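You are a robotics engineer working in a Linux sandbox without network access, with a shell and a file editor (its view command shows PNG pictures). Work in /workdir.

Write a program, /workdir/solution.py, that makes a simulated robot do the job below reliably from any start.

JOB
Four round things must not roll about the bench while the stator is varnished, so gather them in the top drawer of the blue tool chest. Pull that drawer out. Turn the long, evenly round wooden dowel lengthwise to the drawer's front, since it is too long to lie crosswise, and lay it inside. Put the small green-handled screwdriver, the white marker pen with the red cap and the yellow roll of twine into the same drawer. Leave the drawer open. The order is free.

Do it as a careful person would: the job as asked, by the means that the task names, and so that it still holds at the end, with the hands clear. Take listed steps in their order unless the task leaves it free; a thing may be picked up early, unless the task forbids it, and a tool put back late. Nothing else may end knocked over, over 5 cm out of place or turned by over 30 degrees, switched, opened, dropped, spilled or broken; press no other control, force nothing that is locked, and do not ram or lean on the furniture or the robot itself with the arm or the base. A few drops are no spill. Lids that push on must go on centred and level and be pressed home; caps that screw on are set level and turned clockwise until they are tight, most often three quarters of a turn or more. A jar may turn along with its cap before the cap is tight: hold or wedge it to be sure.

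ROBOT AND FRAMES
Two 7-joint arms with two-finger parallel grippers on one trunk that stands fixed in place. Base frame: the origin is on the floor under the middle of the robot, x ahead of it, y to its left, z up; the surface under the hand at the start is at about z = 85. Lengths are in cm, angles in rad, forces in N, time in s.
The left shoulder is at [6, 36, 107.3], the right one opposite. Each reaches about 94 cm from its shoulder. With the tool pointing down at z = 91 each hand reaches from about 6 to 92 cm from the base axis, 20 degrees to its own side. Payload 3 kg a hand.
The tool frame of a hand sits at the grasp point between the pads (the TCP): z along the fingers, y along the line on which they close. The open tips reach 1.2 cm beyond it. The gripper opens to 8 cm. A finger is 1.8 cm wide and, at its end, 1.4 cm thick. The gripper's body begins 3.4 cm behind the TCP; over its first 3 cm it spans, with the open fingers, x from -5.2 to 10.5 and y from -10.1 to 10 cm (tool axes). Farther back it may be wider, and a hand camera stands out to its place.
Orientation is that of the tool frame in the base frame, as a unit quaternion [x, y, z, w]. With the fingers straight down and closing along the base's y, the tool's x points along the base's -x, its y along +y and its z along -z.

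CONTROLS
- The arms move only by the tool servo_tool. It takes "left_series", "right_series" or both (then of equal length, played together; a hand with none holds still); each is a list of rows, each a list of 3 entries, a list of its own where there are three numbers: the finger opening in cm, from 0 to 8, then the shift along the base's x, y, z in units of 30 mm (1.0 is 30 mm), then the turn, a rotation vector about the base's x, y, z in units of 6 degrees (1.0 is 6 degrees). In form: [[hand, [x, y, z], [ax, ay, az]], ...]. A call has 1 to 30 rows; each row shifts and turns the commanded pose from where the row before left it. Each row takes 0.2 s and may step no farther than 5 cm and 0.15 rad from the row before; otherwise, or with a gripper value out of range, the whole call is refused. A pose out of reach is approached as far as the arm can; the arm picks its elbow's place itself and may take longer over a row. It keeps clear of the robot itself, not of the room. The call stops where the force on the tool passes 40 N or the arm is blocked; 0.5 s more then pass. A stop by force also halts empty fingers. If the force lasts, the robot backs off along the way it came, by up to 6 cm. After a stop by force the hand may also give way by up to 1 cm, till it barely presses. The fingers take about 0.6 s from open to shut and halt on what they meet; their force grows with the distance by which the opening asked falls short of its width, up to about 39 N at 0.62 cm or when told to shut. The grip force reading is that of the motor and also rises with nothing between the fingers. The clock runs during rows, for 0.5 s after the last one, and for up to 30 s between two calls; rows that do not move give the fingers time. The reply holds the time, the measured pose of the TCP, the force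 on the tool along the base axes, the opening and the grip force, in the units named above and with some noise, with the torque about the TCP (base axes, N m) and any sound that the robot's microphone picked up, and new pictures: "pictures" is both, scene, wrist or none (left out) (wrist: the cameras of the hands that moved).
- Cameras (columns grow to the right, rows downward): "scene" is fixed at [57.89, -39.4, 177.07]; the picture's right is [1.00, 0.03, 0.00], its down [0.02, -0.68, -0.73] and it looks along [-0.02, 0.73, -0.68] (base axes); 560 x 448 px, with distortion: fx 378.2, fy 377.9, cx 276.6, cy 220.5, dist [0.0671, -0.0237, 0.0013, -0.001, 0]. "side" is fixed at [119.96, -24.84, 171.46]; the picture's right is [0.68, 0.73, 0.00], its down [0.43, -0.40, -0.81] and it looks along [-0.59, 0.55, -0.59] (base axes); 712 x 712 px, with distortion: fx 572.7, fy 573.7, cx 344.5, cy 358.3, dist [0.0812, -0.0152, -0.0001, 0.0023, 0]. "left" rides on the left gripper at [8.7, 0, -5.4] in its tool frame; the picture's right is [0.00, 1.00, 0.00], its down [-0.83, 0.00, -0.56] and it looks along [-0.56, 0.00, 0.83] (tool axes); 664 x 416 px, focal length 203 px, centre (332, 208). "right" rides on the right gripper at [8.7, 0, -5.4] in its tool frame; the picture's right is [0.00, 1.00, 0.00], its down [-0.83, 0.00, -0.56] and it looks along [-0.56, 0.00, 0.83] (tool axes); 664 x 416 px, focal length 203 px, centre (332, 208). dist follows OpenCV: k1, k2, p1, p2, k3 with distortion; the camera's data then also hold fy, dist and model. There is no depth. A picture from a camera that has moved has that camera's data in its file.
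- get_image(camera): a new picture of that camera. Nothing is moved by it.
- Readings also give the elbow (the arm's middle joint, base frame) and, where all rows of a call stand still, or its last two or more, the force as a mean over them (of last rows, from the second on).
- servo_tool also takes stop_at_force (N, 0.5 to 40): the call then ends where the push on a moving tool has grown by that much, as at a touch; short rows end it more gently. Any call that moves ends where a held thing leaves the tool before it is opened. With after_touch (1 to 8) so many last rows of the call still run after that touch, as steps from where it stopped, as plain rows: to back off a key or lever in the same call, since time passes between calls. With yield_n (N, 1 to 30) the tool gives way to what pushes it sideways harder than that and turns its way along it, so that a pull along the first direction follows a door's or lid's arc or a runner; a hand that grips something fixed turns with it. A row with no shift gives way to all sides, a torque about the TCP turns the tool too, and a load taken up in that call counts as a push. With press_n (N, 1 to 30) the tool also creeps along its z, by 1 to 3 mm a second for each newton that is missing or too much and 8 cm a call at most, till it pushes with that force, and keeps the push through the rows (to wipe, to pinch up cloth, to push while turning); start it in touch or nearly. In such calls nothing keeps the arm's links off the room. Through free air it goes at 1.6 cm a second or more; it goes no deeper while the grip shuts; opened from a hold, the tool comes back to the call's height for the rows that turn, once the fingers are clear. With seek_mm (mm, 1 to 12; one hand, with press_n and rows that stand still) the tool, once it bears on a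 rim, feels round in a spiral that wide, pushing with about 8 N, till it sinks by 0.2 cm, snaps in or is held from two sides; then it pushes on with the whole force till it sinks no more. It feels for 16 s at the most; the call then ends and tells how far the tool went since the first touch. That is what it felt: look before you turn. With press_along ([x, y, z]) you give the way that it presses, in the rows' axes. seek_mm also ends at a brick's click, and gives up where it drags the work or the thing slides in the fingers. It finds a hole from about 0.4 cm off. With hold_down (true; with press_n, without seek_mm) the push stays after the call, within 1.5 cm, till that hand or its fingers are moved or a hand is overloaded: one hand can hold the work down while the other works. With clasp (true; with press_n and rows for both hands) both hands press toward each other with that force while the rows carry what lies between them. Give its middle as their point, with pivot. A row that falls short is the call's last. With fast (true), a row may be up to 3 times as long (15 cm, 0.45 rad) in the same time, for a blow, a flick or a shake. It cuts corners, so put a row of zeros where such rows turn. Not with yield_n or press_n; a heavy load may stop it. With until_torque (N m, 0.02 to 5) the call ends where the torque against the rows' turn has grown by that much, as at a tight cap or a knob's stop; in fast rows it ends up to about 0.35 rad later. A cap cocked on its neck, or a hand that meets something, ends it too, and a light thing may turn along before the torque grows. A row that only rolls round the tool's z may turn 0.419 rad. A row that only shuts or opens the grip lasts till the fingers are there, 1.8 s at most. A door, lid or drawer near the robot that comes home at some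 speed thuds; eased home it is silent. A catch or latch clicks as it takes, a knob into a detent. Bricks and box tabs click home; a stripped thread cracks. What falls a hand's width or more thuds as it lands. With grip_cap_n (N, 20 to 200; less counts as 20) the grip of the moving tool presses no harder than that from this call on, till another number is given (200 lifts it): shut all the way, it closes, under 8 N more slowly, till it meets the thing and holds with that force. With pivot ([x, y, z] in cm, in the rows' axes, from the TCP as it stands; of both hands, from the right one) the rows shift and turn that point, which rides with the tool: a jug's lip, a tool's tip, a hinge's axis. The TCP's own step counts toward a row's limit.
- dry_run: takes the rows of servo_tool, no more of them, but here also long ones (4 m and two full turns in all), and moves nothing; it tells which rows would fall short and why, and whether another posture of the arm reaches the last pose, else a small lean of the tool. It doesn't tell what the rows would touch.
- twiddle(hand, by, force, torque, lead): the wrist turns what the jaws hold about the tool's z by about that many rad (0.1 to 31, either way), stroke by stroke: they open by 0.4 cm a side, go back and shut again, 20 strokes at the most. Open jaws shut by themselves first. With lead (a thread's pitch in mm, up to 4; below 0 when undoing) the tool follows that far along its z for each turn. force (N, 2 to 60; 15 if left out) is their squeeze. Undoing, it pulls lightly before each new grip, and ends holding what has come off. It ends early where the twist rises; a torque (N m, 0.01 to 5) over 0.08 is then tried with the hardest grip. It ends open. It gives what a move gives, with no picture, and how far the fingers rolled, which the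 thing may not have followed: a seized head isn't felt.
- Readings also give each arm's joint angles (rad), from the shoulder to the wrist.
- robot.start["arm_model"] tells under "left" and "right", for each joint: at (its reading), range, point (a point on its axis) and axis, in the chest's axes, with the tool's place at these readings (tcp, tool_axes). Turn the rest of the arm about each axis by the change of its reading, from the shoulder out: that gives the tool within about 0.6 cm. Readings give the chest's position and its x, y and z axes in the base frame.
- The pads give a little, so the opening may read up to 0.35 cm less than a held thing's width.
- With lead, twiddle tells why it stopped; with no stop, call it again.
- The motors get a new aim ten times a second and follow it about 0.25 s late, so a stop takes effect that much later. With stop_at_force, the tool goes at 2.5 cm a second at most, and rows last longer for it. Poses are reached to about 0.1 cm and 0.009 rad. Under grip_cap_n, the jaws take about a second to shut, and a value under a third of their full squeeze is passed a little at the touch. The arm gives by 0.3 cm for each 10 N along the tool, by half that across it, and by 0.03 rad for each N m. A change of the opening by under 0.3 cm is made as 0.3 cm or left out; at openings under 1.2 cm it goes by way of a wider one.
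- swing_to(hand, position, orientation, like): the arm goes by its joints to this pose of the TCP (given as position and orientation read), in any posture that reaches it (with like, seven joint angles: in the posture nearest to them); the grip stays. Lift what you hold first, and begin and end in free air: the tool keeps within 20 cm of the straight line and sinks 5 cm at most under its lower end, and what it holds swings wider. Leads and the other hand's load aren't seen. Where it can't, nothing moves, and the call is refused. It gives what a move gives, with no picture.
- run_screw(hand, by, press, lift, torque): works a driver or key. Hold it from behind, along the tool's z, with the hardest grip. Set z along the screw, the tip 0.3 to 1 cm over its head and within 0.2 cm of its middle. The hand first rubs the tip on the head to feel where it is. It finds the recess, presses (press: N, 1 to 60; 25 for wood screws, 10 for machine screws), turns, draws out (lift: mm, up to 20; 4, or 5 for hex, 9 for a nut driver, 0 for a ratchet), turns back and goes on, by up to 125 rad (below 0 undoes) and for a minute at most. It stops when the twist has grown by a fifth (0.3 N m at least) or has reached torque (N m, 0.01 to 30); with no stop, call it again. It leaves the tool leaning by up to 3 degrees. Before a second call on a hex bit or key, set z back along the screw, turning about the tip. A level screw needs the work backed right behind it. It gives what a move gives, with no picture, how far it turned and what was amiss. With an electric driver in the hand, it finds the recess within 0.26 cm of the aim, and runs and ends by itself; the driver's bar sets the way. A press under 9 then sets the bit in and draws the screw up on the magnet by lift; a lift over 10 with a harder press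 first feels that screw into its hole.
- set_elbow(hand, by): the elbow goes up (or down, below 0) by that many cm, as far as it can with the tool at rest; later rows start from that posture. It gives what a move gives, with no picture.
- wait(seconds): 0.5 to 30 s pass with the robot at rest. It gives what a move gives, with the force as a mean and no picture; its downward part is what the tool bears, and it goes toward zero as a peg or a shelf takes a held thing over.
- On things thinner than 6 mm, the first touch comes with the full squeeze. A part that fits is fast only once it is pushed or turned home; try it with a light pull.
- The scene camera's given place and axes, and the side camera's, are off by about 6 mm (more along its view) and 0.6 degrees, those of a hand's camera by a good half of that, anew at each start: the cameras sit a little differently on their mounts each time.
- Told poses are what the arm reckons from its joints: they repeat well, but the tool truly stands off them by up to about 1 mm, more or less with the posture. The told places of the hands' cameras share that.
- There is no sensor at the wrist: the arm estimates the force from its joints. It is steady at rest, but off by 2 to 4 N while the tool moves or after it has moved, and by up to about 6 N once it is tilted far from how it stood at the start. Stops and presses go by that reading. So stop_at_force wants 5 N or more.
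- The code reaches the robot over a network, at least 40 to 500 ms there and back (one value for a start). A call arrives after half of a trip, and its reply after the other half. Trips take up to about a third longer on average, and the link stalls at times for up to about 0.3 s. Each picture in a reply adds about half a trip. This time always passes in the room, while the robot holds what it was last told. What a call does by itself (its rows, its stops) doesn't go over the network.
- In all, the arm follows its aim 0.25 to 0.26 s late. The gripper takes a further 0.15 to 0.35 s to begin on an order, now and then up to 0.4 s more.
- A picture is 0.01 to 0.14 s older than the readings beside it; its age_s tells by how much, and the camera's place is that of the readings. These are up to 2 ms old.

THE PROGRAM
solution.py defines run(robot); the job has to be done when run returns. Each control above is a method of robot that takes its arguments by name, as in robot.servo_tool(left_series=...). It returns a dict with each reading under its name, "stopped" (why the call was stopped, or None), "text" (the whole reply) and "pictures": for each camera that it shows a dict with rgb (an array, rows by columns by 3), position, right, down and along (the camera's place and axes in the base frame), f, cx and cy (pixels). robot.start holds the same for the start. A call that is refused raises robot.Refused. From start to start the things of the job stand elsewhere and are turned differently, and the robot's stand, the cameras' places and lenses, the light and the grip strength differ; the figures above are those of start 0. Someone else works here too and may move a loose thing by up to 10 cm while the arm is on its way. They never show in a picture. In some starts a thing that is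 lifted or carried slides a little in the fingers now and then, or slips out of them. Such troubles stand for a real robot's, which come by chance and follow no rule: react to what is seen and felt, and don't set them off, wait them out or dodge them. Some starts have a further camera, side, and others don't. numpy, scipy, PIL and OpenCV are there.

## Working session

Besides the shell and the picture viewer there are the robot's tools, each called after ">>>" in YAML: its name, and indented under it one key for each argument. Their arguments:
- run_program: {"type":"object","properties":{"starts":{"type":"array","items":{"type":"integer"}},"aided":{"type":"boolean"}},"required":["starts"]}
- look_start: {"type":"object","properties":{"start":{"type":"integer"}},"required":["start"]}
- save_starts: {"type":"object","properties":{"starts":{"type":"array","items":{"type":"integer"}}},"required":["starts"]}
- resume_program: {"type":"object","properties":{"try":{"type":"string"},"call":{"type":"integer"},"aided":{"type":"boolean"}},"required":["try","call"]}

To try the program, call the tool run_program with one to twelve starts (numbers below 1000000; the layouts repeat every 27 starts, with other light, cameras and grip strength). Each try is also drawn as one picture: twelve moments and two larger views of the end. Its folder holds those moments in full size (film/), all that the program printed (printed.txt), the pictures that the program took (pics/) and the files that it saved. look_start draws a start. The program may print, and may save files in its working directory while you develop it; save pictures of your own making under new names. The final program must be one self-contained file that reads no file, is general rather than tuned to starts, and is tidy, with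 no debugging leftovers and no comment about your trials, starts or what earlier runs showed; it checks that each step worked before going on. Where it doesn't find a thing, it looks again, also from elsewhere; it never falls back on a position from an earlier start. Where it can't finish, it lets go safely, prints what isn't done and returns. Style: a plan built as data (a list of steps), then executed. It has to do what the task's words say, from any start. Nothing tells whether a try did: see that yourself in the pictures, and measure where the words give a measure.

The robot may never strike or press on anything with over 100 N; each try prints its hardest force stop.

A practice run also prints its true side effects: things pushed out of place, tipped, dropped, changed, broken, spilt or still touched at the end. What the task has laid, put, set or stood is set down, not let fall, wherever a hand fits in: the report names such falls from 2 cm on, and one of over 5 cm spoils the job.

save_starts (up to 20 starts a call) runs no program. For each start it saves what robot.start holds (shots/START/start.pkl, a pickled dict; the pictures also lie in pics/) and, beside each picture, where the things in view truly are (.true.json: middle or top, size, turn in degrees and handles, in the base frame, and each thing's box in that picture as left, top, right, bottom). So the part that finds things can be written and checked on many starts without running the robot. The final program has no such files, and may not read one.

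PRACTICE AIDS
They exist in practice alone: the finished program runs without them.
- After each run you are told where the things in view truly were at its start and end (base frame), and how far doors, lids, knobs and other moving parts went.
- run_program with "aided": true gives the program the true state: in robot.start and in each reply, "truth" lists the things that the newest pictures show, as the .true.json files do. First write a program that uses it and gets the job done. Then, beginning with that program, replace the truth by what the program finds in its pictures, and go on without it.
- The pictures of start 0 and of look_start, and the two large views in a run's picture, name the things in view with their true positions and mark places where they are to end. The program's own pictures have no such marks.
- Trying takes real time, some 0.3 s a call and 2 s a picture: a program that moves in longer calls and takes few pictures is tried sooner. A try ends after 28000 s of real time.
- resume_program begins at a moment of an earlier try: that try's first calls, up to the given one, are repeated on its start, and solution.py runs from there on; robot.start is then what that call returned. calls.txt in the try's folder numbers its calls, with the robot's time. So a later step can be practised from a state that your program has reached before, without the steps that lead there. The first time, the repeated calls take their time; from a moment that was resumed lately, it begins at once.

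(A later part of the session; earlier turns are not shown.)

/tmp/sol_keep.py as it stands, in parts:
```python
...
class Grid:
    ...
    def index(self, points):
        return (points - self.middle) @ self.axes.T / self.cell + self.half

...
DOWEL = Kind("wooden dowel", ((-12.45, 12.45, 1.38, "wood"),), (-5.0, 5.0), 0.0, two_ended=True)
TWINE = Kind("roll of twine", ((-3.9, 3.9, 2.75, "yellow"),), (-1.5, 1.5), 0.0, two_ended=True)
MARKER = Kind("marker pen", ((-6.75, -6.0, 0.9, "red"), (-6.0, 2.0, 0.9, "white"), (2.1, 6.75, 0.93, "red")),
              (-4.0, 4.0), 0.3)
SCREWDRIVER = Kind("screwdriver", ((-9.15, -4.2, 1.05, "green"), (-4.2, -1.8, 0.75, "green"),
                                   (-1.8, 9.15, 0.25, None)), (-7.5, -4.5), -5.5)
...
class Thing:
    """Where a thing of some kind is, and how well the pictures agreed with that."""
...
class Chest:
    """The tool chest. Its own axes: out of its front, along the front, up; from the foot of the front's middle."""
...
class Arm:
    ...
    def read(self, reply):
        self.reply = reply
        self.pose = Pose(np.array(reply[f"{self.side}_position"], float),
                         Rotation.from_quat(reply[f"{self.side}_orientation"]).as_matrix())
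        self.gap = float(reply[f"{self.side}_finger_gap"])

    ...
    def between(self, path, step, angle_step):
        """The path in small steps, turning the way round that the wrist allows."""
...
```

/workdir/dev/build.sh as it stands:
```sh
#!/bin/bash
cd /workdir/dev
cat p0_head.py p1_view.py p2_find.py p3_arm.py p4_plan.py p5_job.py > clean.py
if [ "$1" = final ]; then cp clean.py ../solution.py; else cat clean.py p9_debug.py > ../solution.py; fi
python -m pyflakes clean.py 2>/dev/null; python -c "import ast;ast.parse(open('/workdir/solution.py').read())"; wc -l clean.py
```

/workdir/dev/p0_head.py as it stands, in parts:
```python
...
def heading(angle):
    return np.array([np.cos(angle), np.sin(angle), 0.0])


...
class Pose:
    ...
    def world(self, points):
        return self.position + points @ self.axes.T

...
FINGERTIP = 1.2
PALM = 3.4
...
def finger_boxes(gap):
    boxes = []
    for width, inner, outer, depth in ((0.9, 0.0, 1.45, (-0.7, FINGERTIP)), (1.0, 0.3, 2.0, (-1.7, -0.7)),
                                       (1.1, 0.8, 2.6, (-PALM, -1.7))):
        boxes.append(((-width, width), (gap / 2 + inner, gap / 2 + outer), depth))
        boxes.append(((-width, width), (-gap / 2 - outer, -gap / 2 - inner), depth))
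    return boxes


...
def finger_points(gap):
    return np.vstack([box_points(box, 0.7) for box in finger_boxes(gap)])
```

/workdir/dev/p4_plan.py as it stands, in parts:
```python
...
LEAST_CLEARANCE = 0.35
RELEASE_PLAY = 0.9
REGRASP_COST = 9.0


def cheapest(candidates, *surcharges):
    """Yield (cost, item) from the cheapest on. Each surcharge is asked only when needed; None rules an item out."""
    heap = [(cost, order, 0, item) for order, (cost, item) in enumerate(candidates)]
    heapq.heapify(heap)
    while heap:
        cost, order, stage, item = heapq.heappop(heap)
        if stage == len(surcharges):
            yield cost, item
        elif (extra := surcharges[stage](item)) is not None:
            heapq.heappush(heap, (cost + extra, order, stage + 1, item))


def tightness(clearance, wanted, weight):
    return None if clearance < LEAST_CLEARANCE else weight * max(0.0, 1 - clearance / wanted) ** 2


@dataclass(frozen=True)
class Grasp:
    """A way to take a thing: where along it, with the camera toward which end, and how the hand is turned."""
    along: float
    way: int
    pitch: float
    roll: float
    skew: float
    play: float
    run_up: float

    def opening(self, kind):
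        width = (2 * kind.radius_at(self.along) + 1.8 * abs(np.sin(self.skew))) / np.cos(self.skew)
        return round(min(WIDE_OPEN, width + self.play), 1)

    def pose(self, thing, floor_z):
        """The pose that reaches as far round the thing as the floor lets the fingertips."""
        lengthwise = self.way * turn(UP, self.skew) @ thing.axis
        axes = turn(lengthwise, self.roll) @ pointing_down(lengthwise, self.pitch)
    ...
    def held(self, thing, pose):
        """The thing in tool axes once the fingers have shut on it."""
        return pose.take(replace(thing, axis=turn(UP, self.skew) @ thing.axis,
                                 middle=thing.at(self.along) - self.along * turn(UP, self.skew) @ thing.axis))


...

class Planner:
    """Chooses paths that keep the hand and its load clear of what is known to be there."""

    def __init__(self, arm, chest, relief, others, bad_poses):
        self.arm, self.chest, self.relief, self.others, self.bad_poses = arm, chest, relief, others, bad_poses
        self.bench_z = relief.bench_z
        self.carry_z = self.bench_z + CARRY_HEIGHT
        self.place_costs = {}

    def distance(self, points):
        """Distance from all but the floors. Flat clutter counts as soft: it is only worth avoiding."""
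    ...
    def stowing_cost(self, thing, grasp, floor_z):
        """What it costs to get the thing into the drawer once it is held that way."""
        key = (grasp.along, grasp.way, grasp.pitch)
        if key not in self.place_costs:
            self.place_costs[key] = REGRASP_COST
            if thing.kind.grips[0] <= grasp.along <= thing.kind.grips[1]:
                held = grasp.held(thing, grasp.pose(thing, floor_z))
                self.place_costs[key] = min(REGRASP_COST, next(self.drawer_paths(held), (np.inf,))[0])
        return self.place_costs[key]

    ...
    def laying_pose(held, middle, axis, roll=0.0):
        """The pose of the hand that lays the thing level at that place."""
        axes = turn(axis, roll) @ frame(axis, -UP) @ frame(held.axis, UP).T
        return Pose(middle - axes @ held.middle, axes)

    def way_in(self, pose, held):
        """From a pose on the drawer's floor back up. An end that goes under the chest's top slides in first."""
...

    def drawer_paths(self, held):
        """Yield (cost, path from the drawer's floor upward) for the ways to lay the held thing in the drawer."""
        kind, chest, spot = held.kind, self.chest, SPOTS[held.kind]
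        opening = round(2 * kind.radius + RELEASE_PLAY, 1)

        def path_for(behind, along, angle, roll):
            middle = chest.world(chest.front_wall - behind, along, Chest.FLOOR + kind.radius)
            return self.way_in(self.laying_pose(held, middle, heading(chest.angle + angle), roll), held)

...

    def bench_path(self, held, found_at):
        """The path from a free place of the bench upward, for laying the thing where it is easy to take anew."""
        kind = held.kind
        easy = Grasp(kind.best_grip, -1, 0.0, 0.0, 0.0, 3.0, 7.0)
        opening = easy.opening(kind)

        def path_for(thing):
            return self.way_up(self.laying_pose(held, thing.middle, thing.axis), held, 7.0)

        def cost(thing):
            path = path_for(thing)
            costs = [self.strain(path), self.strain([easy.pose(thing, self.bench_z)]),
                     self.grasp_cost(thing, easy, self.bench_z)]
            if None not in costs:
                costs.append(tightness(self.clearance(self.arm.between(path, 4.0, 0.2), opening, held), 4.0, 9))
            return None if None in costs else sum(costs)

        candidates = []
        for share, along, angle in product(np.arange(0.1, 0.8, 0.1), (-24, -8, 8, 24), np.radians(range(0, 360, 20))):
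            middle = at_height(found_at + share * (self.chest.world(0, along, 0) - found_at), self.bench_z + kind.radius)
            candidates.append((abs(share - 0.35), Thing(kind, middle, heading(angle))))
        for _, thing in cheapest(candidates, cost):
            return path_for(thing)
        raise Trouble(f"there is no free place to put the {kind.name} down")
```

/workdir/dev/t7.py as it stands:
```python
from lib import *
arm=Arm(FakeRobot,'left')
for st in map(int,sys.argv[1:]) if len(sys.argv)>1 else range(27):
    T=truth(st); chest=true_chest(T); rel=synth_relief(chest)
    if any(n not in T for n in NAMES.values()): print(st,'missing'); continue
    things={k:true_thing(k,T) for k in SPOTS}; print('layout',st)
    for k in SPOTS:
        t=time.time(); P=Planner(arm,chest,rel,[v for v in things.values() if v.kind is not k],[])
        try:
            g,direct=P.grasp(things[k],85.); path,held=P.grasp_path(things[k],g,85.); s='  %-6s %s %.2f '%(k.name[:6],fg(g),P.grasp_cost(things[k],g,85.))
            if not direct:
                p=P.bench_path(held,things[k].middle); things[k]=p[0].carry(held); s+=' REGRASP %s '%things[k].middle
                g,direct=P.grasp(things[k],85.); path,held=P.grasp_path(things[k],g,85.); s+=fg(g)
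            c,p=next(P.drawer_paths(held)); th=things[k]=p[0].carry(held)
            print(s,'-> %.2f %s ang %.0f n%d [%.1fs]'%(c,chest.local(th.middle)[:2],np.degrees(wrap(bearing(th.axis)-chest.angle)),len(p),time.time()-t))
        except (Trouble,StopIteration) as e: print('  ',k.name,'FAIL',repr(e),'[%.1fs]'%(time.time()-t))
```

```bash
cd /workdir/dev
python - <<'E'
s=open('p0_head.py').read()
s=s.replace('''    for width, inner, outer, depth in ((0.9, 0.0, 1.45, (-0.7, FINGERTIP)), (1.0, 0.3, 2.0, (-1.7, -0.7)),
                                       (1.1, 0.8, 2.6, (-PALM, -1.7))):''','''    for width, inner, outer, depth in ((0.9, 0.0, 1.45, (-0.7, FINGERTIP)), (1.0, 0.3, 1.8, (-1.7, -0.7)),
                                       (1.1, 0.6, 2.1, (-2.9, -1.7)), (1.1, 0.8, 2.6, (-PALM, -2.9))):''')
open('p0_head.py','w').write(s)
s=open('p4_plan.py').read()
s=s.replace('RELEASE_PLAY = 0.9\nREGRASP_COST = 9.0','RELEASE_PLAY = 0.8\nREGRASP_COST = 6.0')
s=s.replace('def cheapest(candidates, *surcharges):','def cheapest(candidates, *surcharges, limit=np.inf):')
s=s.replace('    while heap:\n','    while heap and heap[0][0] < limit:\n')
i=s.index('@dataclass(frozen=True)\nclass Spot'); j=s.index('class Planner')
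s=s[:i]+'''@dataclass(frozen=True)
class Spot:
    """Where a thing is meant to lie in the drawer: how far behind the front wall, and where along it."""
    behind: float
    along: float
    lengthwise: bool


SPOTS = {SCREWDRIVER: Spot(10.0, -17.0, False), MARKER: Spot(7.8, -12.3, False),
         TWINE: Spot(11.0, -6.3, False), DOWEL: Spot(4.7, 6.5, True)}


def lying_in_drawer(kind, chest, behind, along, angle):
    return Thing(kind, chest.world(chest.front_wall - behind, along, Chest.FLOOR + kind.radius),
                 heading(chest.angle + angle))


'''+s[j:]
s=s.replace('''                self.place_costs[key] = min(REGRASP_COST, next(self.drawer_paths(held), (np.inf,))[0])''','''                self.place_costs[key] = next(self.drawer_paths(held, REGRASP_COST), (REGRASP_COST,))[0]''')
i=s.index('    def drawer_paths('); j=s.index('    def bench_path(')
s=s[:i]+'''    def drawer_paths(self, held, limit=20.0):
        """Yield (cost, path from the drawer's floor upward) for the ways to lay the held thing in the drawer."""
        kind, chest, spot = held.kind, self.chest, SPOTS[held.kind]
        opening = round(2 * kind.radius + RELEASE_PLAY, 1)
        reserved = [lying_in_drawer(thing.kind, chest, SPOTS[thing.kind].behind, SPOTS[thing.kind].along,
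                                    np.pi / (2 if SPOTS[thing.kind].lengthwise else 1))
                    for thing in self.others if thing.middle[2] < chest.floor_z]

        def path_for(behind, along, angle, roll):
            thing = lying_in_drawer(kind, chest, behind, along, angle)
            return self.way_in(self.laying_pose(held, thing.middle, thing.axis, roll), held)

        def path_cost(path, distance):
            clearance = self.clearance(path[:1], opening, held, distance)
            if clearance >= LEAST_CLEARANCE:
                poses = self.arm.between(path[1:-1], 1.5, 0.1) + path[-1:]
                clearance = min(clearance, self.clearance(poses, opening - RELEASE_PLAY, held, distance))
            if path[0].world(finger_points(opening))[:, 2].min() < chest.floor_z - 0.3:
                return None
            return tightness(clearance, 1.0, 8)

        @lru_cache(maxsize=None)
        def cost_in_empty_drawer(behind, angle, roll):
            return path_cost(path_for(behind, 0.0, angle, roll), self.chest_distance)

        @lru_cache(maxsize=None)
        def cost_of_room(behind, along, angle):
            skin = lying_in_drawer(kind, chest, behind, along, angle).skin()
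            if any(thing.distance(skin).min() < LEAST_CLEARANCE for thing in self.others):
                return None
            return sum(4 * np.clip(0.7 - thing.distance(skin).min(), 0, 1) for thing in reserved)

        def cost_among_contents(place):
            path = path_for(*place)
            strain = self.strain(path)
            cost = None if strain is None else path_cost(path, self.distance)
            return None if cost is None else strain + cost - cost_in_empty_drawer(place[0], *place[2:])

        candidates = []
        for angle, roll in product(np.radians(range(0, 360, 10)), (0.0, -0.17, 0.17) if kind is TWINE else (0.0,)):
            askew = np.arcsin(abs(np.cos(angle) if spot.lengthwise else np.sin(angle)))
            if not spot.lengthwise or askew < 0.2:
                deep, wide = kind.half_length * np.abs(heading(angle)[:2])
                depths, places = spot.behind + np.arange(-16, 16, 0.4), spot.along + np.arange(-35, 35, 0.7)
                for behind, along in product(depths[(depths > deep + 0.4) & (depths < Chest.INNER_DEPTH - deep - 0.4)],
                                             places[np.abs(places) < Chest.INNER_HALF_WIDTH - wide - 1.4]):
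                    cost = 0.3 * abs(behind - spot.behind) + 0.25 * abs(along - spot.along)
                    candidates.append((cost + (12 if spot.lengthwise else 3) * askew + 5 * abs(roll),
                                       (behind, along, angle, roll)))
        for cost, place in cheapest(candidates, lambda place: cost_in_empty_drawer(place[0], *place[2:]),
                                    lambda place: cost_of_room(*place[:3]), cost_among_contents, limit=limit):
            yield cost, path_for(*place)

'''+s[j:]
open('p4_plan.py','w').write(s)
E
./build.sh; (timeout 500 python -u t7.py $(seq 0 13) > o1 & timeout 500 python -u t7.py $(seq 14 26) > o2; wait); cat o1 o2 | sed 's/Grasp//g; s/ play3.0 run7//g' | cut -c1-150 | awk '/layout/{printf "\n%s",$2} !/layout/{ if ($0 ~ /screwd|FAIL|REGR/ || NR<6) printf "%s\n",$0; else {n=split($0,a,"->"); printf " |%s%s", substr(a[1],9), a[2]} }' | grep -v '^$'
```

```text
1322 clean.py
0  screwd (t-5.5 way-1 p0 r0 k0) 0.00  -> 0.79 [  5.7 -16.3] ang -180 n5 [1.5s]
  marker (t0.3 way1 p0 r0 k0) 0.00  -> 0.18 [  7.9 -11.6] ang 0 n3 [0.3s]
  roll o (t-1.0 way-1 p0 r0 k0) 0.12  -> 1.33 [ 5.1 -5.6] ang -180 n3 [12.1s]
  wooden (t0.0 way-1 p0 r0 k0) 0.00  -> 1.66 [11.   6.5] ang 90 n3 [3.5s]
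1  screwd (t-7.5 way1 p0 r0 k0) 0.00  -> 1.10 [  5.7 -16.3] ang -180 n5 [7.7s]
 | (t0.3 way1 p0 r0 k0) 0.00   0.18 [  7.9 -11.6] ang 0 n3 [0.3s] | (t-1.0 way-1 p0 r0 k0) 0.22   1.33 [ 5.1 -5.6] ang -180 n3 [12.7s] | (t0.0 way-1 p0 r0 k0) 0.00   1.66 [11.   6.5] ang 90 n3 [3.2s]
2  screwd (t-6.5 way-1 p0 r0 k-35) 0.00  -> 0.75 [  5.7 -16.3] ang -180 n5 [11.6s]
 | (t0.3 way1 p0 r0 k0) 0.00   0.18 [  7.9 -11.6] ang 0 n3 [0.4s] | (t-1.0 way-1 p0 r0 k0) 0.12   1.33 [ 5.1 -5.6] ang -180 n3 [13.8s] | (t0.0 way-1 p0 r0 k0) 0.00   1.66 [11.   6.5] ang 90 n3 [3.2s]
3  screwd (t-5.5 way-1 p0 r0 k0) 0.00  -> 0.79 [  5.7 -16.3] ang -180 n5 [1.4s]
 | (t0.3 way1 p0 r0 k0) 0.00   0.18 [  7.9 -11.6] ang 0 n3 [0.4s] | (t-1.0 way-1 p0 r0 k0) 0.12   1.33 [ 5.1 -5.6] ang -180 n3 [11.6s] | (t0.0 way1 p0 r0 k0) 0.00   2.11 [11.   4.4] ang -90 n3 [5.6s]
4  screwd (t-5.5 way-1 p15 r0 k18) 2.43  -> 1.23 [  5.7 -17. ] ang -170 n5 [7.6s]
 | (t0.3 way-1 p0 r0 k0) 0.00   0.18 [  7.9 -11.6] ang -180 n3 [0.4s] | (t-1.0 way-1 p0 r0 k0) 0.22   1.33 [ 5.1 -5.6] ang -180 n3 [12.9s] | (t0.0 way1 p0 r0 k0) 0.00   2.11 [11.   4.4] ang -90 n3 [5.4s]
5  screwd (t-5.5 way-1 p15 r0 k35) 0.28  -> 0.79 [  5.7 -16.3] ang -180 n5 [4.2s]
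 | (t0.3 way1 p0 r0 k0) 0.00   0.18 [  7.9 -11.6] ang 0 n3 [0.4s] | (t-1.0 way-1 p0 r0 k0) 0.22   1.33 [ 5.1 -5.6] ang -180 n3 [11.4s] | (t0.0 way-1 p0 r0 k0) 0.00   1.51 [11.   6.5] ang 90 n3 [2.6s]
6  screwd (t-7.5 way1 p0 r0 k0) 0.00  -> 1.10 [  5.7 -16.3] ang -180 n5 [6.0s]
 | (t0.3 way1 p0 r0 k0) 0.00   0.18 [  7.9 -11.6] ang 0 n3 [0.3s] | (t-1.0 way-1 p0 r0 k0) 0.22   1.33 [ 5.1 -5.6] ang -180 n3 [11.2s] | (t0.0 way-1 p0 r0 k0) 0.00   1.66 [11.   6.5] ang 90 n3 [3.3s]
7  screwd (t-5.5 way1 p-15 r0 k0) 0.09  REGRASP [53.3  15.99 86.05] (t-5.5 way-1 p0 r0 k0) -> 0.79 [  5.7 -16.3] ang -180 n5 [11.5s]
 | (t0.3 way1 p0 r0 k0) 0.00   0.18 [  7.9 -11.6] ang 0 n3 [0.3s] | (t-1.0 way-1 p0 r0 k0) 0.22   1.33 [ 5.1 -5.6] ang -180 n3 [14.8s] | (t0.0 way-1 p0 r0 k0) 0.00   1.51 [11.   6.5] ang 90 n3 [3.3s]
8  screwd (t-7.5 way-1 p0 r0 k0) 0.00  -> 0.71 [  5.7 -16.3] ang -180 n5 [3.3s]
 | (t2.3 way1 p0 r0 k0) 0.00   0.35 [  7.9 -10.9] ang 0 n3 [12.7s] | (t-1.0 way-1 p0 r0 k0) 0.12   1.51 [ 5.1 -4.9] ang -180 n3 [13.3s] | (t0.0 way1 p0 r0 k0) 0.00   1.51 [11.   6.5] ang -90 n3 [2.7s]
9  screwd (t-5.5 way-1 p15 r0 k0) 0.00  -> 0.79 [  5.7 -16.3] ang -180 n5 [8.5s]
 | (t0.3 way1 p0 r0 k0) 0.00   0.18 [  7.9 -11.6] ang 0 n3 [0.3s] | (t-1.0 way-1 p0 r0 k0) 0.12   1.33 [ 5.1 -5.6] ang -180 n3 [12.2s] | (t0.0 way-1 p0 r0 k0) 0.00   1.66 [11.   6.5] ang 90 n3 [3.4s]
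10  screwd (t-5.5 way-1 p0 r0 k0) 0.00  -> 0.79 [  5.7 -16.3] ang -180 n5 [4.3s]
 | (t0.3 way1 p0 r0 k0) 0.00   0.18 [  7.9 -11.6] ang 0 n3 [0.3s] | (t-1.0 way-1 p0 r0 k0) 0.12   1.33 [ 5.1 -5.6] ang -180 n3 [25.3s] | (t0.0 way-1 p0 r0 k0) 0.00   3.13 [11.  3.] ang 90 n3 [9.9s]
11  screwd (t-7.5 way1 p0 r0 k0) 0.00  -> 1.10 [  5.7 -16.3] ang -180 n5 [6.8s]
 | (t0.3 way1 p0 r0 k0) 0.00   0.18 [  7.9 -11.6] ang 0 n3 [0.4s] | (t-1.0 way-1 p0 r0 k0) 0.12   1.33 [ 5.1 -5.6] ang -180 n3 [12.4s] | (t0.0 way-1 p0 r0 k0) 0.00   1.66 [11.   6.5] ang 90 n3 [3.5s]
12  screwd (t-5.5 way-1 p0 r0 k0) 0.00  -> 0.79 [  5.7 -16.3] ang -180 n5 [3.2s]
 | (t0.3 way1 p15 r0 k0) 0.00   0.75 [  7.9 -11.6] ang 0 n3 [1.3s] | (t-1.0 way-1 p0 r0 k0) 0.22   1.33 [ 5.1 -5.6] ang -180 n3 [12.3s] | (t0.0 way-1 p0 r0 k0) 0.00   1.51 [11.   6.5] ang 90 n3 [3.0s]
13  screwd (t-5.5 way-1 p15 r0 k0) 0.00  -> 0.79 [  5.7 -16.3] ang -180 n5 [1.9s]
 | (t-1.7 way1 p15 r0 k-35) 0.00   1.79 [  6.7 -11.6] ang -180 n5 [5.0s] | (t-1.0 way-1 p0 r0 k0) 0.22   1.33 [ 5.1 -5.6] ang -180 n3 [15.4s] | (t0.0 way1 p0 r0 k0) 0.00   1.51 [11.   6.5] ang -90 n3 [3.8s]
14  screwd (t-7.5 way-1 p0 r0 k18) 1.43  -> 0.71 [  5.7 -16.3] ang -180 n5 [7.3s]
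 | (t0.3 way1 p0 r0 k0) 0.00   0.18 [  7.9 -11.6] ang 0 n3 [0.3s] | (t-1.0 way-1 p0 r0 k0) 0.22   1.33 [ 5.1 -5.6] ang -180 n3 [22.3s] | (t0.0 way-1 p0 r0 k0) 0.00   3.13 [11.  3.] ang 90 n3 [9.5s]
15  screwd (t-4.5 way1 p-15 r0 k0) 1.43  REGRASP [51.64 16.53 86.05] (t-5.5 way-1 p0 r0 k0) -> 0.79 [  5.7 -16.3] ang -180 n5 [11.1s]
 | (t0.3 way1 p0 r0 k0) 0.00   0.18 [  7.9 -11.6] ang 0 n3 [0.4s] | (t-1.0 way-1 p0 r0 k0) 0.12   1.33 [ 5.1 -5.6] ang -180 n3 [11.6s] | (t0.0 way-1 p0 r0 k0) 0.00   1.66 [11.   6.5] ang 90 n3 [3.7s]
16  screwd (t-5.5 way-1 p0 r0 k0) 0.00  -> 0.79 [  5.7 -16.3] ang -180 n5 [3.3s]
 | (t2.3 way-1 p15 r0 k-18) 0.00   1.91 [  6.3 -11.6] ang 0 n5 [12.3s] | (t-1.0 way-1 p0 r0 k0) 0.22   1.33 [ 5.1 -5.6] ang -180 n3 [11.7s] | (t0.0 way-1 p0 r0 k0) 0.00   1.51 [11.   6.5] ang 90 n3 [2.8s]
17  screwd (t-5.5 way-1 p15 r0 k18) 5.32  -> 0.79 [  5.7 -16.3] ang -180 n5 [6.0s]
 | (t0.3 way1 p0 r0 k0) 0.00   0.18 [  7.9 -11.6] ang 0 n3 [0.3s] | (t-1.0 way-1 p0 r0 k0) 0.12   1.33 [ 5.1 -5.6] ang -180 n3 [11.1s] | (t0.0 way-1 p0 r0 k0) 0.00   1.66 [11.   6.5] ang 90 n3 [3.1s]
18  screwd (t-7.5 way-1 p0 r0 k0) 0.00  -> 0.71 [  5.7 -16.3] ang -180 n5 [3.7s]
 | (t0.3 way1 p15 r0 k0) 0.00   0.75 [  7.9 -11.6] ang 0 n3 [4.9s] | (t-1.0 way-1 p0 r0 k0) 0.22   1.33 [ 5.1 -5.6] ang -180 n3 [11.4s] | (t0.0 way1 p0 r0 k0) 0.00   1.51 [11.   6.5] ang -90 n3 [2.4s]
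19  screwd (t-7.5 way1 p0 r0 k0) 2.29  -> 1.10 [  5.7 -16.3] ang -180 n5 [7.9s]
 | (t0.3 way-1 p0 r0 k0) 0.00   0.18 [  7.9 -11.6] ang -180 n3 [1.9s] | (t-1.0 way-1 p0 r0 k0) 0.22   1.33 [ 5.1 -5.6] ang -180 n3 [11.7s] | (t0.0 way-1 p0 r0 k0) 0.00   1.66 [11.   6.5] ang 90 n3 [3.7s]
20  screwd (t-5.5 way-1 p0 r0 k0) 0.00  -> 0.79 [  5.7 -16.3] ang -180 n5 [5.5s]
 | (t0.3 way-1 p0 r0 k0) 0.00   0.18 [  7.9 -11.6] ang -180 n3 [0.2s] | (t-1.0 way-1 p0 r0 k0) 0.12   1.33 [ 5.1 -5.6] ang -180 n3 [12.2s] | (t0.0 way-1 p0 r0 k0) 0.00   1.51 [11.   6.5] ang 90 n3 [2.7s]
21  screwd (t4.5 way-1 p0 r0 k0) 0.02  REGRASP [59.65 24.13 86.05] (t-5.5 way-1 p0 r0 k0) -> 0.79 [  5.7 -16.3] ang -180 n5 [11.6s]
 | (t0.3 way1 p0 r0 k0) 0.00   0.18 [  7.9 -11.6] ang 0 n3 [0.4s] | (t-1.0 way-1 p0 r0 k0) 0.12   2.18 [ 5.1 -5.6] ang -180 n3 [35.4s] | (t-3.5 way-1 p0 r0 k0) 0.00   3.81 [11.  3.] ang 90 n3 [16.3s]
22  screwd (t-7.5 way1 p0 r0 k0) 0.00  -> 1.10 [  5.7 -16.3] ang -180 n5 [7.7s]
 | (t0.3 way-1 p0 r0 k0) 2.59   0.18 [  7.9 -11.6] ang -180 n3 [0.5s] | (t-1.0 way-1 p0 r0 k0) 0.22   1.33 [ 5.1 -5.6] ang -180 n3 [12.1s] | (t0.0 way-1 p0 r0 k0) 0.00   1.66 [11.   6.5] ang 90 n3 [3.0s]
23  screwd (t-5.5 way-1 p0 r0 k0) 0.00  -> 0.79 [  5.7 -16.3] ang -180 n5 [4.4s]
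 | (t0.3 way1 p0 r0 k0) 0.00   0.18 [  7.9 -11.6] ang 0 n3 [3.6s] | (t-1.0 way-1 p0 r0 k0) 0.12   1.33 [ 5.1 -5.6] ang -180 n3 [13.4s] | (t0.0 way-1 p0 r0 k0) 0.00   1.51 [11.   6.5] ang 90 n3 [3.0s]
24  screwd (t-7.5 way-1 p15 r0 k18) 1.04  -> 0.98 [  5.7 -16.3] ang -180 n5 [7.7s]
 | (t0.3 way1 p0 r0 k0) 0.00   0.18 [  7.9 -11.6] ang 0 n3 [0.4s] | (t-1.0 way-1 p0 r0 k0) 0.12   2.18 [ 5.1 -5.6] ang -180 n3 [36.9s] | (t-3.5 way-1 p0 r0 k0) 0.00   3.81 [11.  3.] ang 90 n3 [17.8s]
25  screwd (t-5.5 way-1 p0 r0 k0) 0.00  -> 0.79 [  5.7 -16.3] ang -180 n5 [1.4s]
 | (t0.3 way1 p0 r0 k0) 0.00   0.18 [  7.9 -11.6] ang 0 n3 [0.4s] | (t-1.0 way-1 p0 r0 k0) 0.12   1.33 [ 5.1 -5.6] ang -180 n3 [13.6s] | (t0.0 way-1 p0 r0 k0) 0.00   1.51 [11.   6.5] ang 90 n3 [3.5s]
26  screwd (t-5.5 way-1 p0 r0 k0) 0.00  -> 0.79 [  5.7 -16.3] ang -180 n5 [3.9s]
 | (t0.3 way1 p15 r0 k0) 0.00   0.75 [  7.9 -11.6] ang 0 n3 [4.9s] | (t-1.0 way-1 p0 r0 k0) 0.22   1.33 [ 5.1 -5.6] ang -180 n3 [12.0s] | (t0.0 way1 p0 r0 k0) 0.00   1.51 [11.   6.5] ang -90 n3 [3.2s]
```

>>> run_program:
  starts: [0,7,21,13]
  aided: true

```text
start 0: the program ran to its end; ended at 314 s after 133 calls; force stops 0; side effects: none; picture: runs/006_start0/film.png
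truly, at the start (base frame, cm): top tool chest drawer middle [74.8, 68.2, 108.0], slid to 0.0 (shut 0.0, open 17.5); wooden dowel middle [63.2, 31.5, 86.3], turned 58.0 degrees; small screwdriver middle [55.9, 2.7, 86.1], turned -179.0 degrees; marker pen middle [41.4, 26.7, 85.9], turned -136.0 degrees; lacing twine roll middle [66.9, 26.9, 87.7], turned -116.0 degrees
truly, at the end (base frame, cm): top tool chest drawer middle [65.8, 53.3, 108.0], slid to 17.49 (shut 0.0, open 17.5); wooden dowel middle [71.1, 50.3, 108.3], turned 149.0 degrees; top tool chest drawer inside top [68.7, 58.1, 107.0], turned -31.0 degrees; small screwdriver middle [54.4, 66.1, 108.0], turned 59.0 degrees; marker pen middle [57.6, 62.0, 107.9], turned -121.0 degrees; lacing twine roll middle [63.1, 61.8, 109.7], turned 138.0 degrees; second tool chest drawer middle [74.8, 68.2, 102.4], slid to 0.0 (shut 0.0, open 17.5); third tool chest drawer middle [74.8, 68.2, 96.8], slid to 0.0 (shut 0.0, open 17.5); bottom tool chest drawer middle [74.7, 68.0, 90.2], slid to 0.0 (shut 0.0, open 17.5); slot insulation sheet middle [52.9, 46.5, 85.0], its own corners [[37.2, 51.0, 85.0], [38.9, 38.0, 85.1], [68.7, 42.0, 85.0], [66.9, 55.0, 85.0]], 100% lying open
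truly, parts that move: top tool chest drawer slides from 0 (shut) to 175 (open) mm: 0 at the start, 0 to 175 on the way, 174.9 at the end; second tool chest drawer slides from 0 (shut) to 175 (open) mm: 0 at the start, 0 to 0 on the way, 0 at the end; diagonal pliers handle turns from 0 (shut) to 32 (open) degrees: 0 at the start, 0 to 0 on the way, 0 at the end; third tool chest drawer slides from 0 (shut) to 175 (open) mm: 0 at the start, 0 to 0 on the way, 0 at the end; bottom tool chest drawer slides from 0 (shut) to 175 (open) mm: 0 at the start, 0 to 0 on the way, 0 at the end; black steel box lid turns from 0 (shut) to 110 (open) degrees: -0 at the start, -0 to -0 on the way, -0 at the end

start 7: the program ran to its end; ended at 80 s after 35 calls; force stops 0; side effects: none; picture: runs/006_start7/film.png
truly, at the start (base frame, cm): top tool chest drawer middle [69.9, 68.2, 108.0], slid to 0.0 (shut 0.0, open 17.5); wooden dowel middle [58.3, 31.5, 86.3], turned 58.0 degrees; small screwdriver middle [54.1, 9.4, 86.1], turned 92.0 degrees; marker pen middle [38.4, 13.7, 85.9], turned 109.0 degrees; lacing twine roll middle [61.9, 26.9, 87.7], turned -116.0 degrees
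truly, at the end (base frame, cm): top tool chest drawer middle [69.9, 68.2, 108.0], slid to 0.0 (shut 0.0, open 17.5); wooden dowel middle [58.3, 31.5, 86.3], turned 58.0 degrees; small screwdriver middle [54.1, 9.4, 86.1], turned 92.0 degrees; marker pen middle [38.4, 13.7, 85.9], turned 109.0 degrees; lacing twine roll middle [61.9, 26.9, 87.7], turned -116.0 degrees; second tool chest drawer middle [69.9, 68.2, 102.4], slid to 0.0 (shut 0.0, open 17.5); third tool chest drawer middle [69.9, 68.2, 96.8], slid to 0.0 (shut 0.0, open 17.5); bottom tool chest drawer middle [69.7, 68.0, 90.2], slid to 0.0 (shut 0.0, open 17.5)
truly, parts that move: top tool chest drawer slides from 0 (shut) to 175 (open) mm: 0 at the start, 0 to 0 on the way, 0 at the end; second tool chest drawer slides from 0 (shut) to 175 (open) mm: 0 at the start, 0 to 0 on the way, 0 at the end; third tool chest drawer slides from 0 (shut) to 175 (open) mm: 0 at the start, 0 to 0 on the way, 0 at the end; diagonal pliers handle turns from 0 (shut) to 32 (open) degrees: 0 at the start, 0 to 0 on the way, 0 at the end; varnish brush bristles turns from -40 (shut) to 40 (open) degrees: 0.1 at the start, 0.1 to 0.1 on the way, 0.1 at the end; bottom tool chest drawer slides from 0 (shut) to 175 (open) mm: 0 at the start, 0 to 0 on the way, 0 at the end
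CRASH

start 21: the program ran to its end; ended at 68 s after 34 calls; force stops 0; side effects: none; picture: runs/006_start21/film.png
truly, at the start (base frame, cm): top tool chest drawer middle [84.9, 58.2, 108.0], slid to 0.0 (shut 0.0, open 17.5); wooden dowel middle [73.2, 21.5, 86.3], turned 58.0 degrees; small screwdriver middle [58.7, -3.3, 86.1], turned 154.0 degrees; marker pen middle [56.7, 10.8, 85.9], turned 75.0 degrees; lacing twine roll middle [76.9, 16.9, 87.7], turned -116.0 degrees
truly, at the end (base frame, cm): top tool chest drawer middle [84.9, 58.2, 108.0], slid to 0.0 (shut 0.0, open 17.5); wooden dowel middle [73.2, 21.5, 86.3], turned 58.0 degrees; small screwdriver middle [58.7, -3.3, 86.1], turned 154.0 degrees; marker pen middle [56.7, 10.8, 85.9], turned 75.0 degrees; lacing twine roll middle [76.9, 16.9, 87.7], turned -116.0 degrees; second tool chest drawer middle [84.9, 58.2, 102.4], slid to 0.0 (shut 0.0, open 17.5); third tool chest drawer middle [84.9, 58.2, 96.8], slid to 0.0 (shut 0.0, open 17.5); slot insulation sheet middle [62.9, 36.5, 85.0], its own corners [[47.2, 41.0, 85.0], [48.9, 28.0, 85.1], [78.7, 32.0, 85.0], [76.9, 44.9, 85.0]], 100% lying open; bottom tool chest drawer middle [84.7, 58.0, 90.2], slid to 0.0 (shut 0.0, open 17.5); sleeving offcut middle [61.0, 27.6, 85.1], turned -77.0 degrees; sleeving offcut middle [55.5, 32.9, 85.3], turned 152.0 degrees
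truly, parts that move: top tool chest drawer slides from 0 (shut) to 175 (open) mm: 0 at the start, 0 to 0 on the way, 0 at the end; second tool chest drawer slides from 0 (shut) to 175 (open) mm: 0 at the start, 0 to 0 on the way, 0 at the end; third tool chest drawer slides from 0 (shut) to 175 (open) mm: 0 at the start, 0 to 0 on the way, 0 at the end; bottom tool chest drawer slides from 0 (shut) to 175 (open) mm: 0 at the start, 0 to 0 on the way, 0 at the end
CRASH

start 13: the program ran to its end; ended at 352 s after 134 calls; force stops 0; side effects: none; picture: runs/006_start13/film.png
truly, at the start (base frame, cm): top tool chest drawer middle [69.9, 73.2, 108.0], slid to 0.0 (shut 0.0, open 17.5); wooden dowel middle [58.3, 36.5, 86.3], turned 58.0 degrees; small screwdriver middle [39.7, 17.8, 86.1], turned -45.0 degrees; marker pen middle [34.0, 34.0, 85.9], turned -102.0 degrees; lacing twine roll middle [61.9, 31.9, 87.7], turned -116.0 degrees; varnish tin middle [44.9, 0.6, 91.5], turned -90.0 degrees
truly, at the end (base frame, cm): top tool chest drawer middle [60.8, 58.3, 108.0], slid to 17.5 (shut 0.0, open 17.5); wooden dowel middle [66.2, 54.9, 108.3], turned -32.0 degrees; top tool chest drawer inside top [63.7, 63.1, 107.0], turned -31.0 degrees; small screwdriver middle [49.9, 71.3, 108.0], turned 59.0 degrees; marker pen middle [53.4, 67.2, 107.8], turned 59.0 degrees; lacing twine roll middle [59.5, 65.9, 109.7], turned 143.0 degrees; second tool chest drawer middle [69.9, 73.2, 102.4], slid to 0.0 (shut 0.0, open 17.5); third tool chest drawer middle [69.9, 73.2, 96.8], slid to 0.0 (shut 0.0, open 17.5); bottom tool chest drawer middle [69.7, 73.0, 90.2], slid to 0.0 (shut 0.0, open 17.5); slot insulation sheet middle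 [47.9, 51.5, 85.0], its own corners [[32.2, 56.0, 85.0], [33.9, 43.0, 85.1], [63.7, 47.0, 85.0], [61.9, 59.9, 85.0]], 100% lying open
truly, parts that move: top tool chest drawer slides from 0 (shut) to 175 (open) mm: 0 at the start, 0 to 175 on the way, 175 at the end; second tool chest drawer slides from 0 (shut) to 175 (open) mm: 0 at the start, 0 to 0 on the way, 0 at the end; diagonal pliers handle turns from 0 (shut) to 32 (open) degrees: 0 at the start, 0 to 0 on the way, 0 at the end; varnish brush bristles turns from -40 (shut) to 40 (open) degrees: 0.1 at the start, 0.1 to 0.1 on the way, 0.1 at the end; third tool chest drawer slides from 0 (shut) to 175 (open) mm: 0 at the start, 0 to 0 on the way, 0 at the end; bottom tool chest drawer slides from 0 (shut) to 175 (open) mm: 0 at the start, 0 to 0 on the way, 0 at the end; black steel box lid turns from 0 (shut) to 110 (open) degrees: -0 at the start, -0 to -0 on the way, -0 at the end
```

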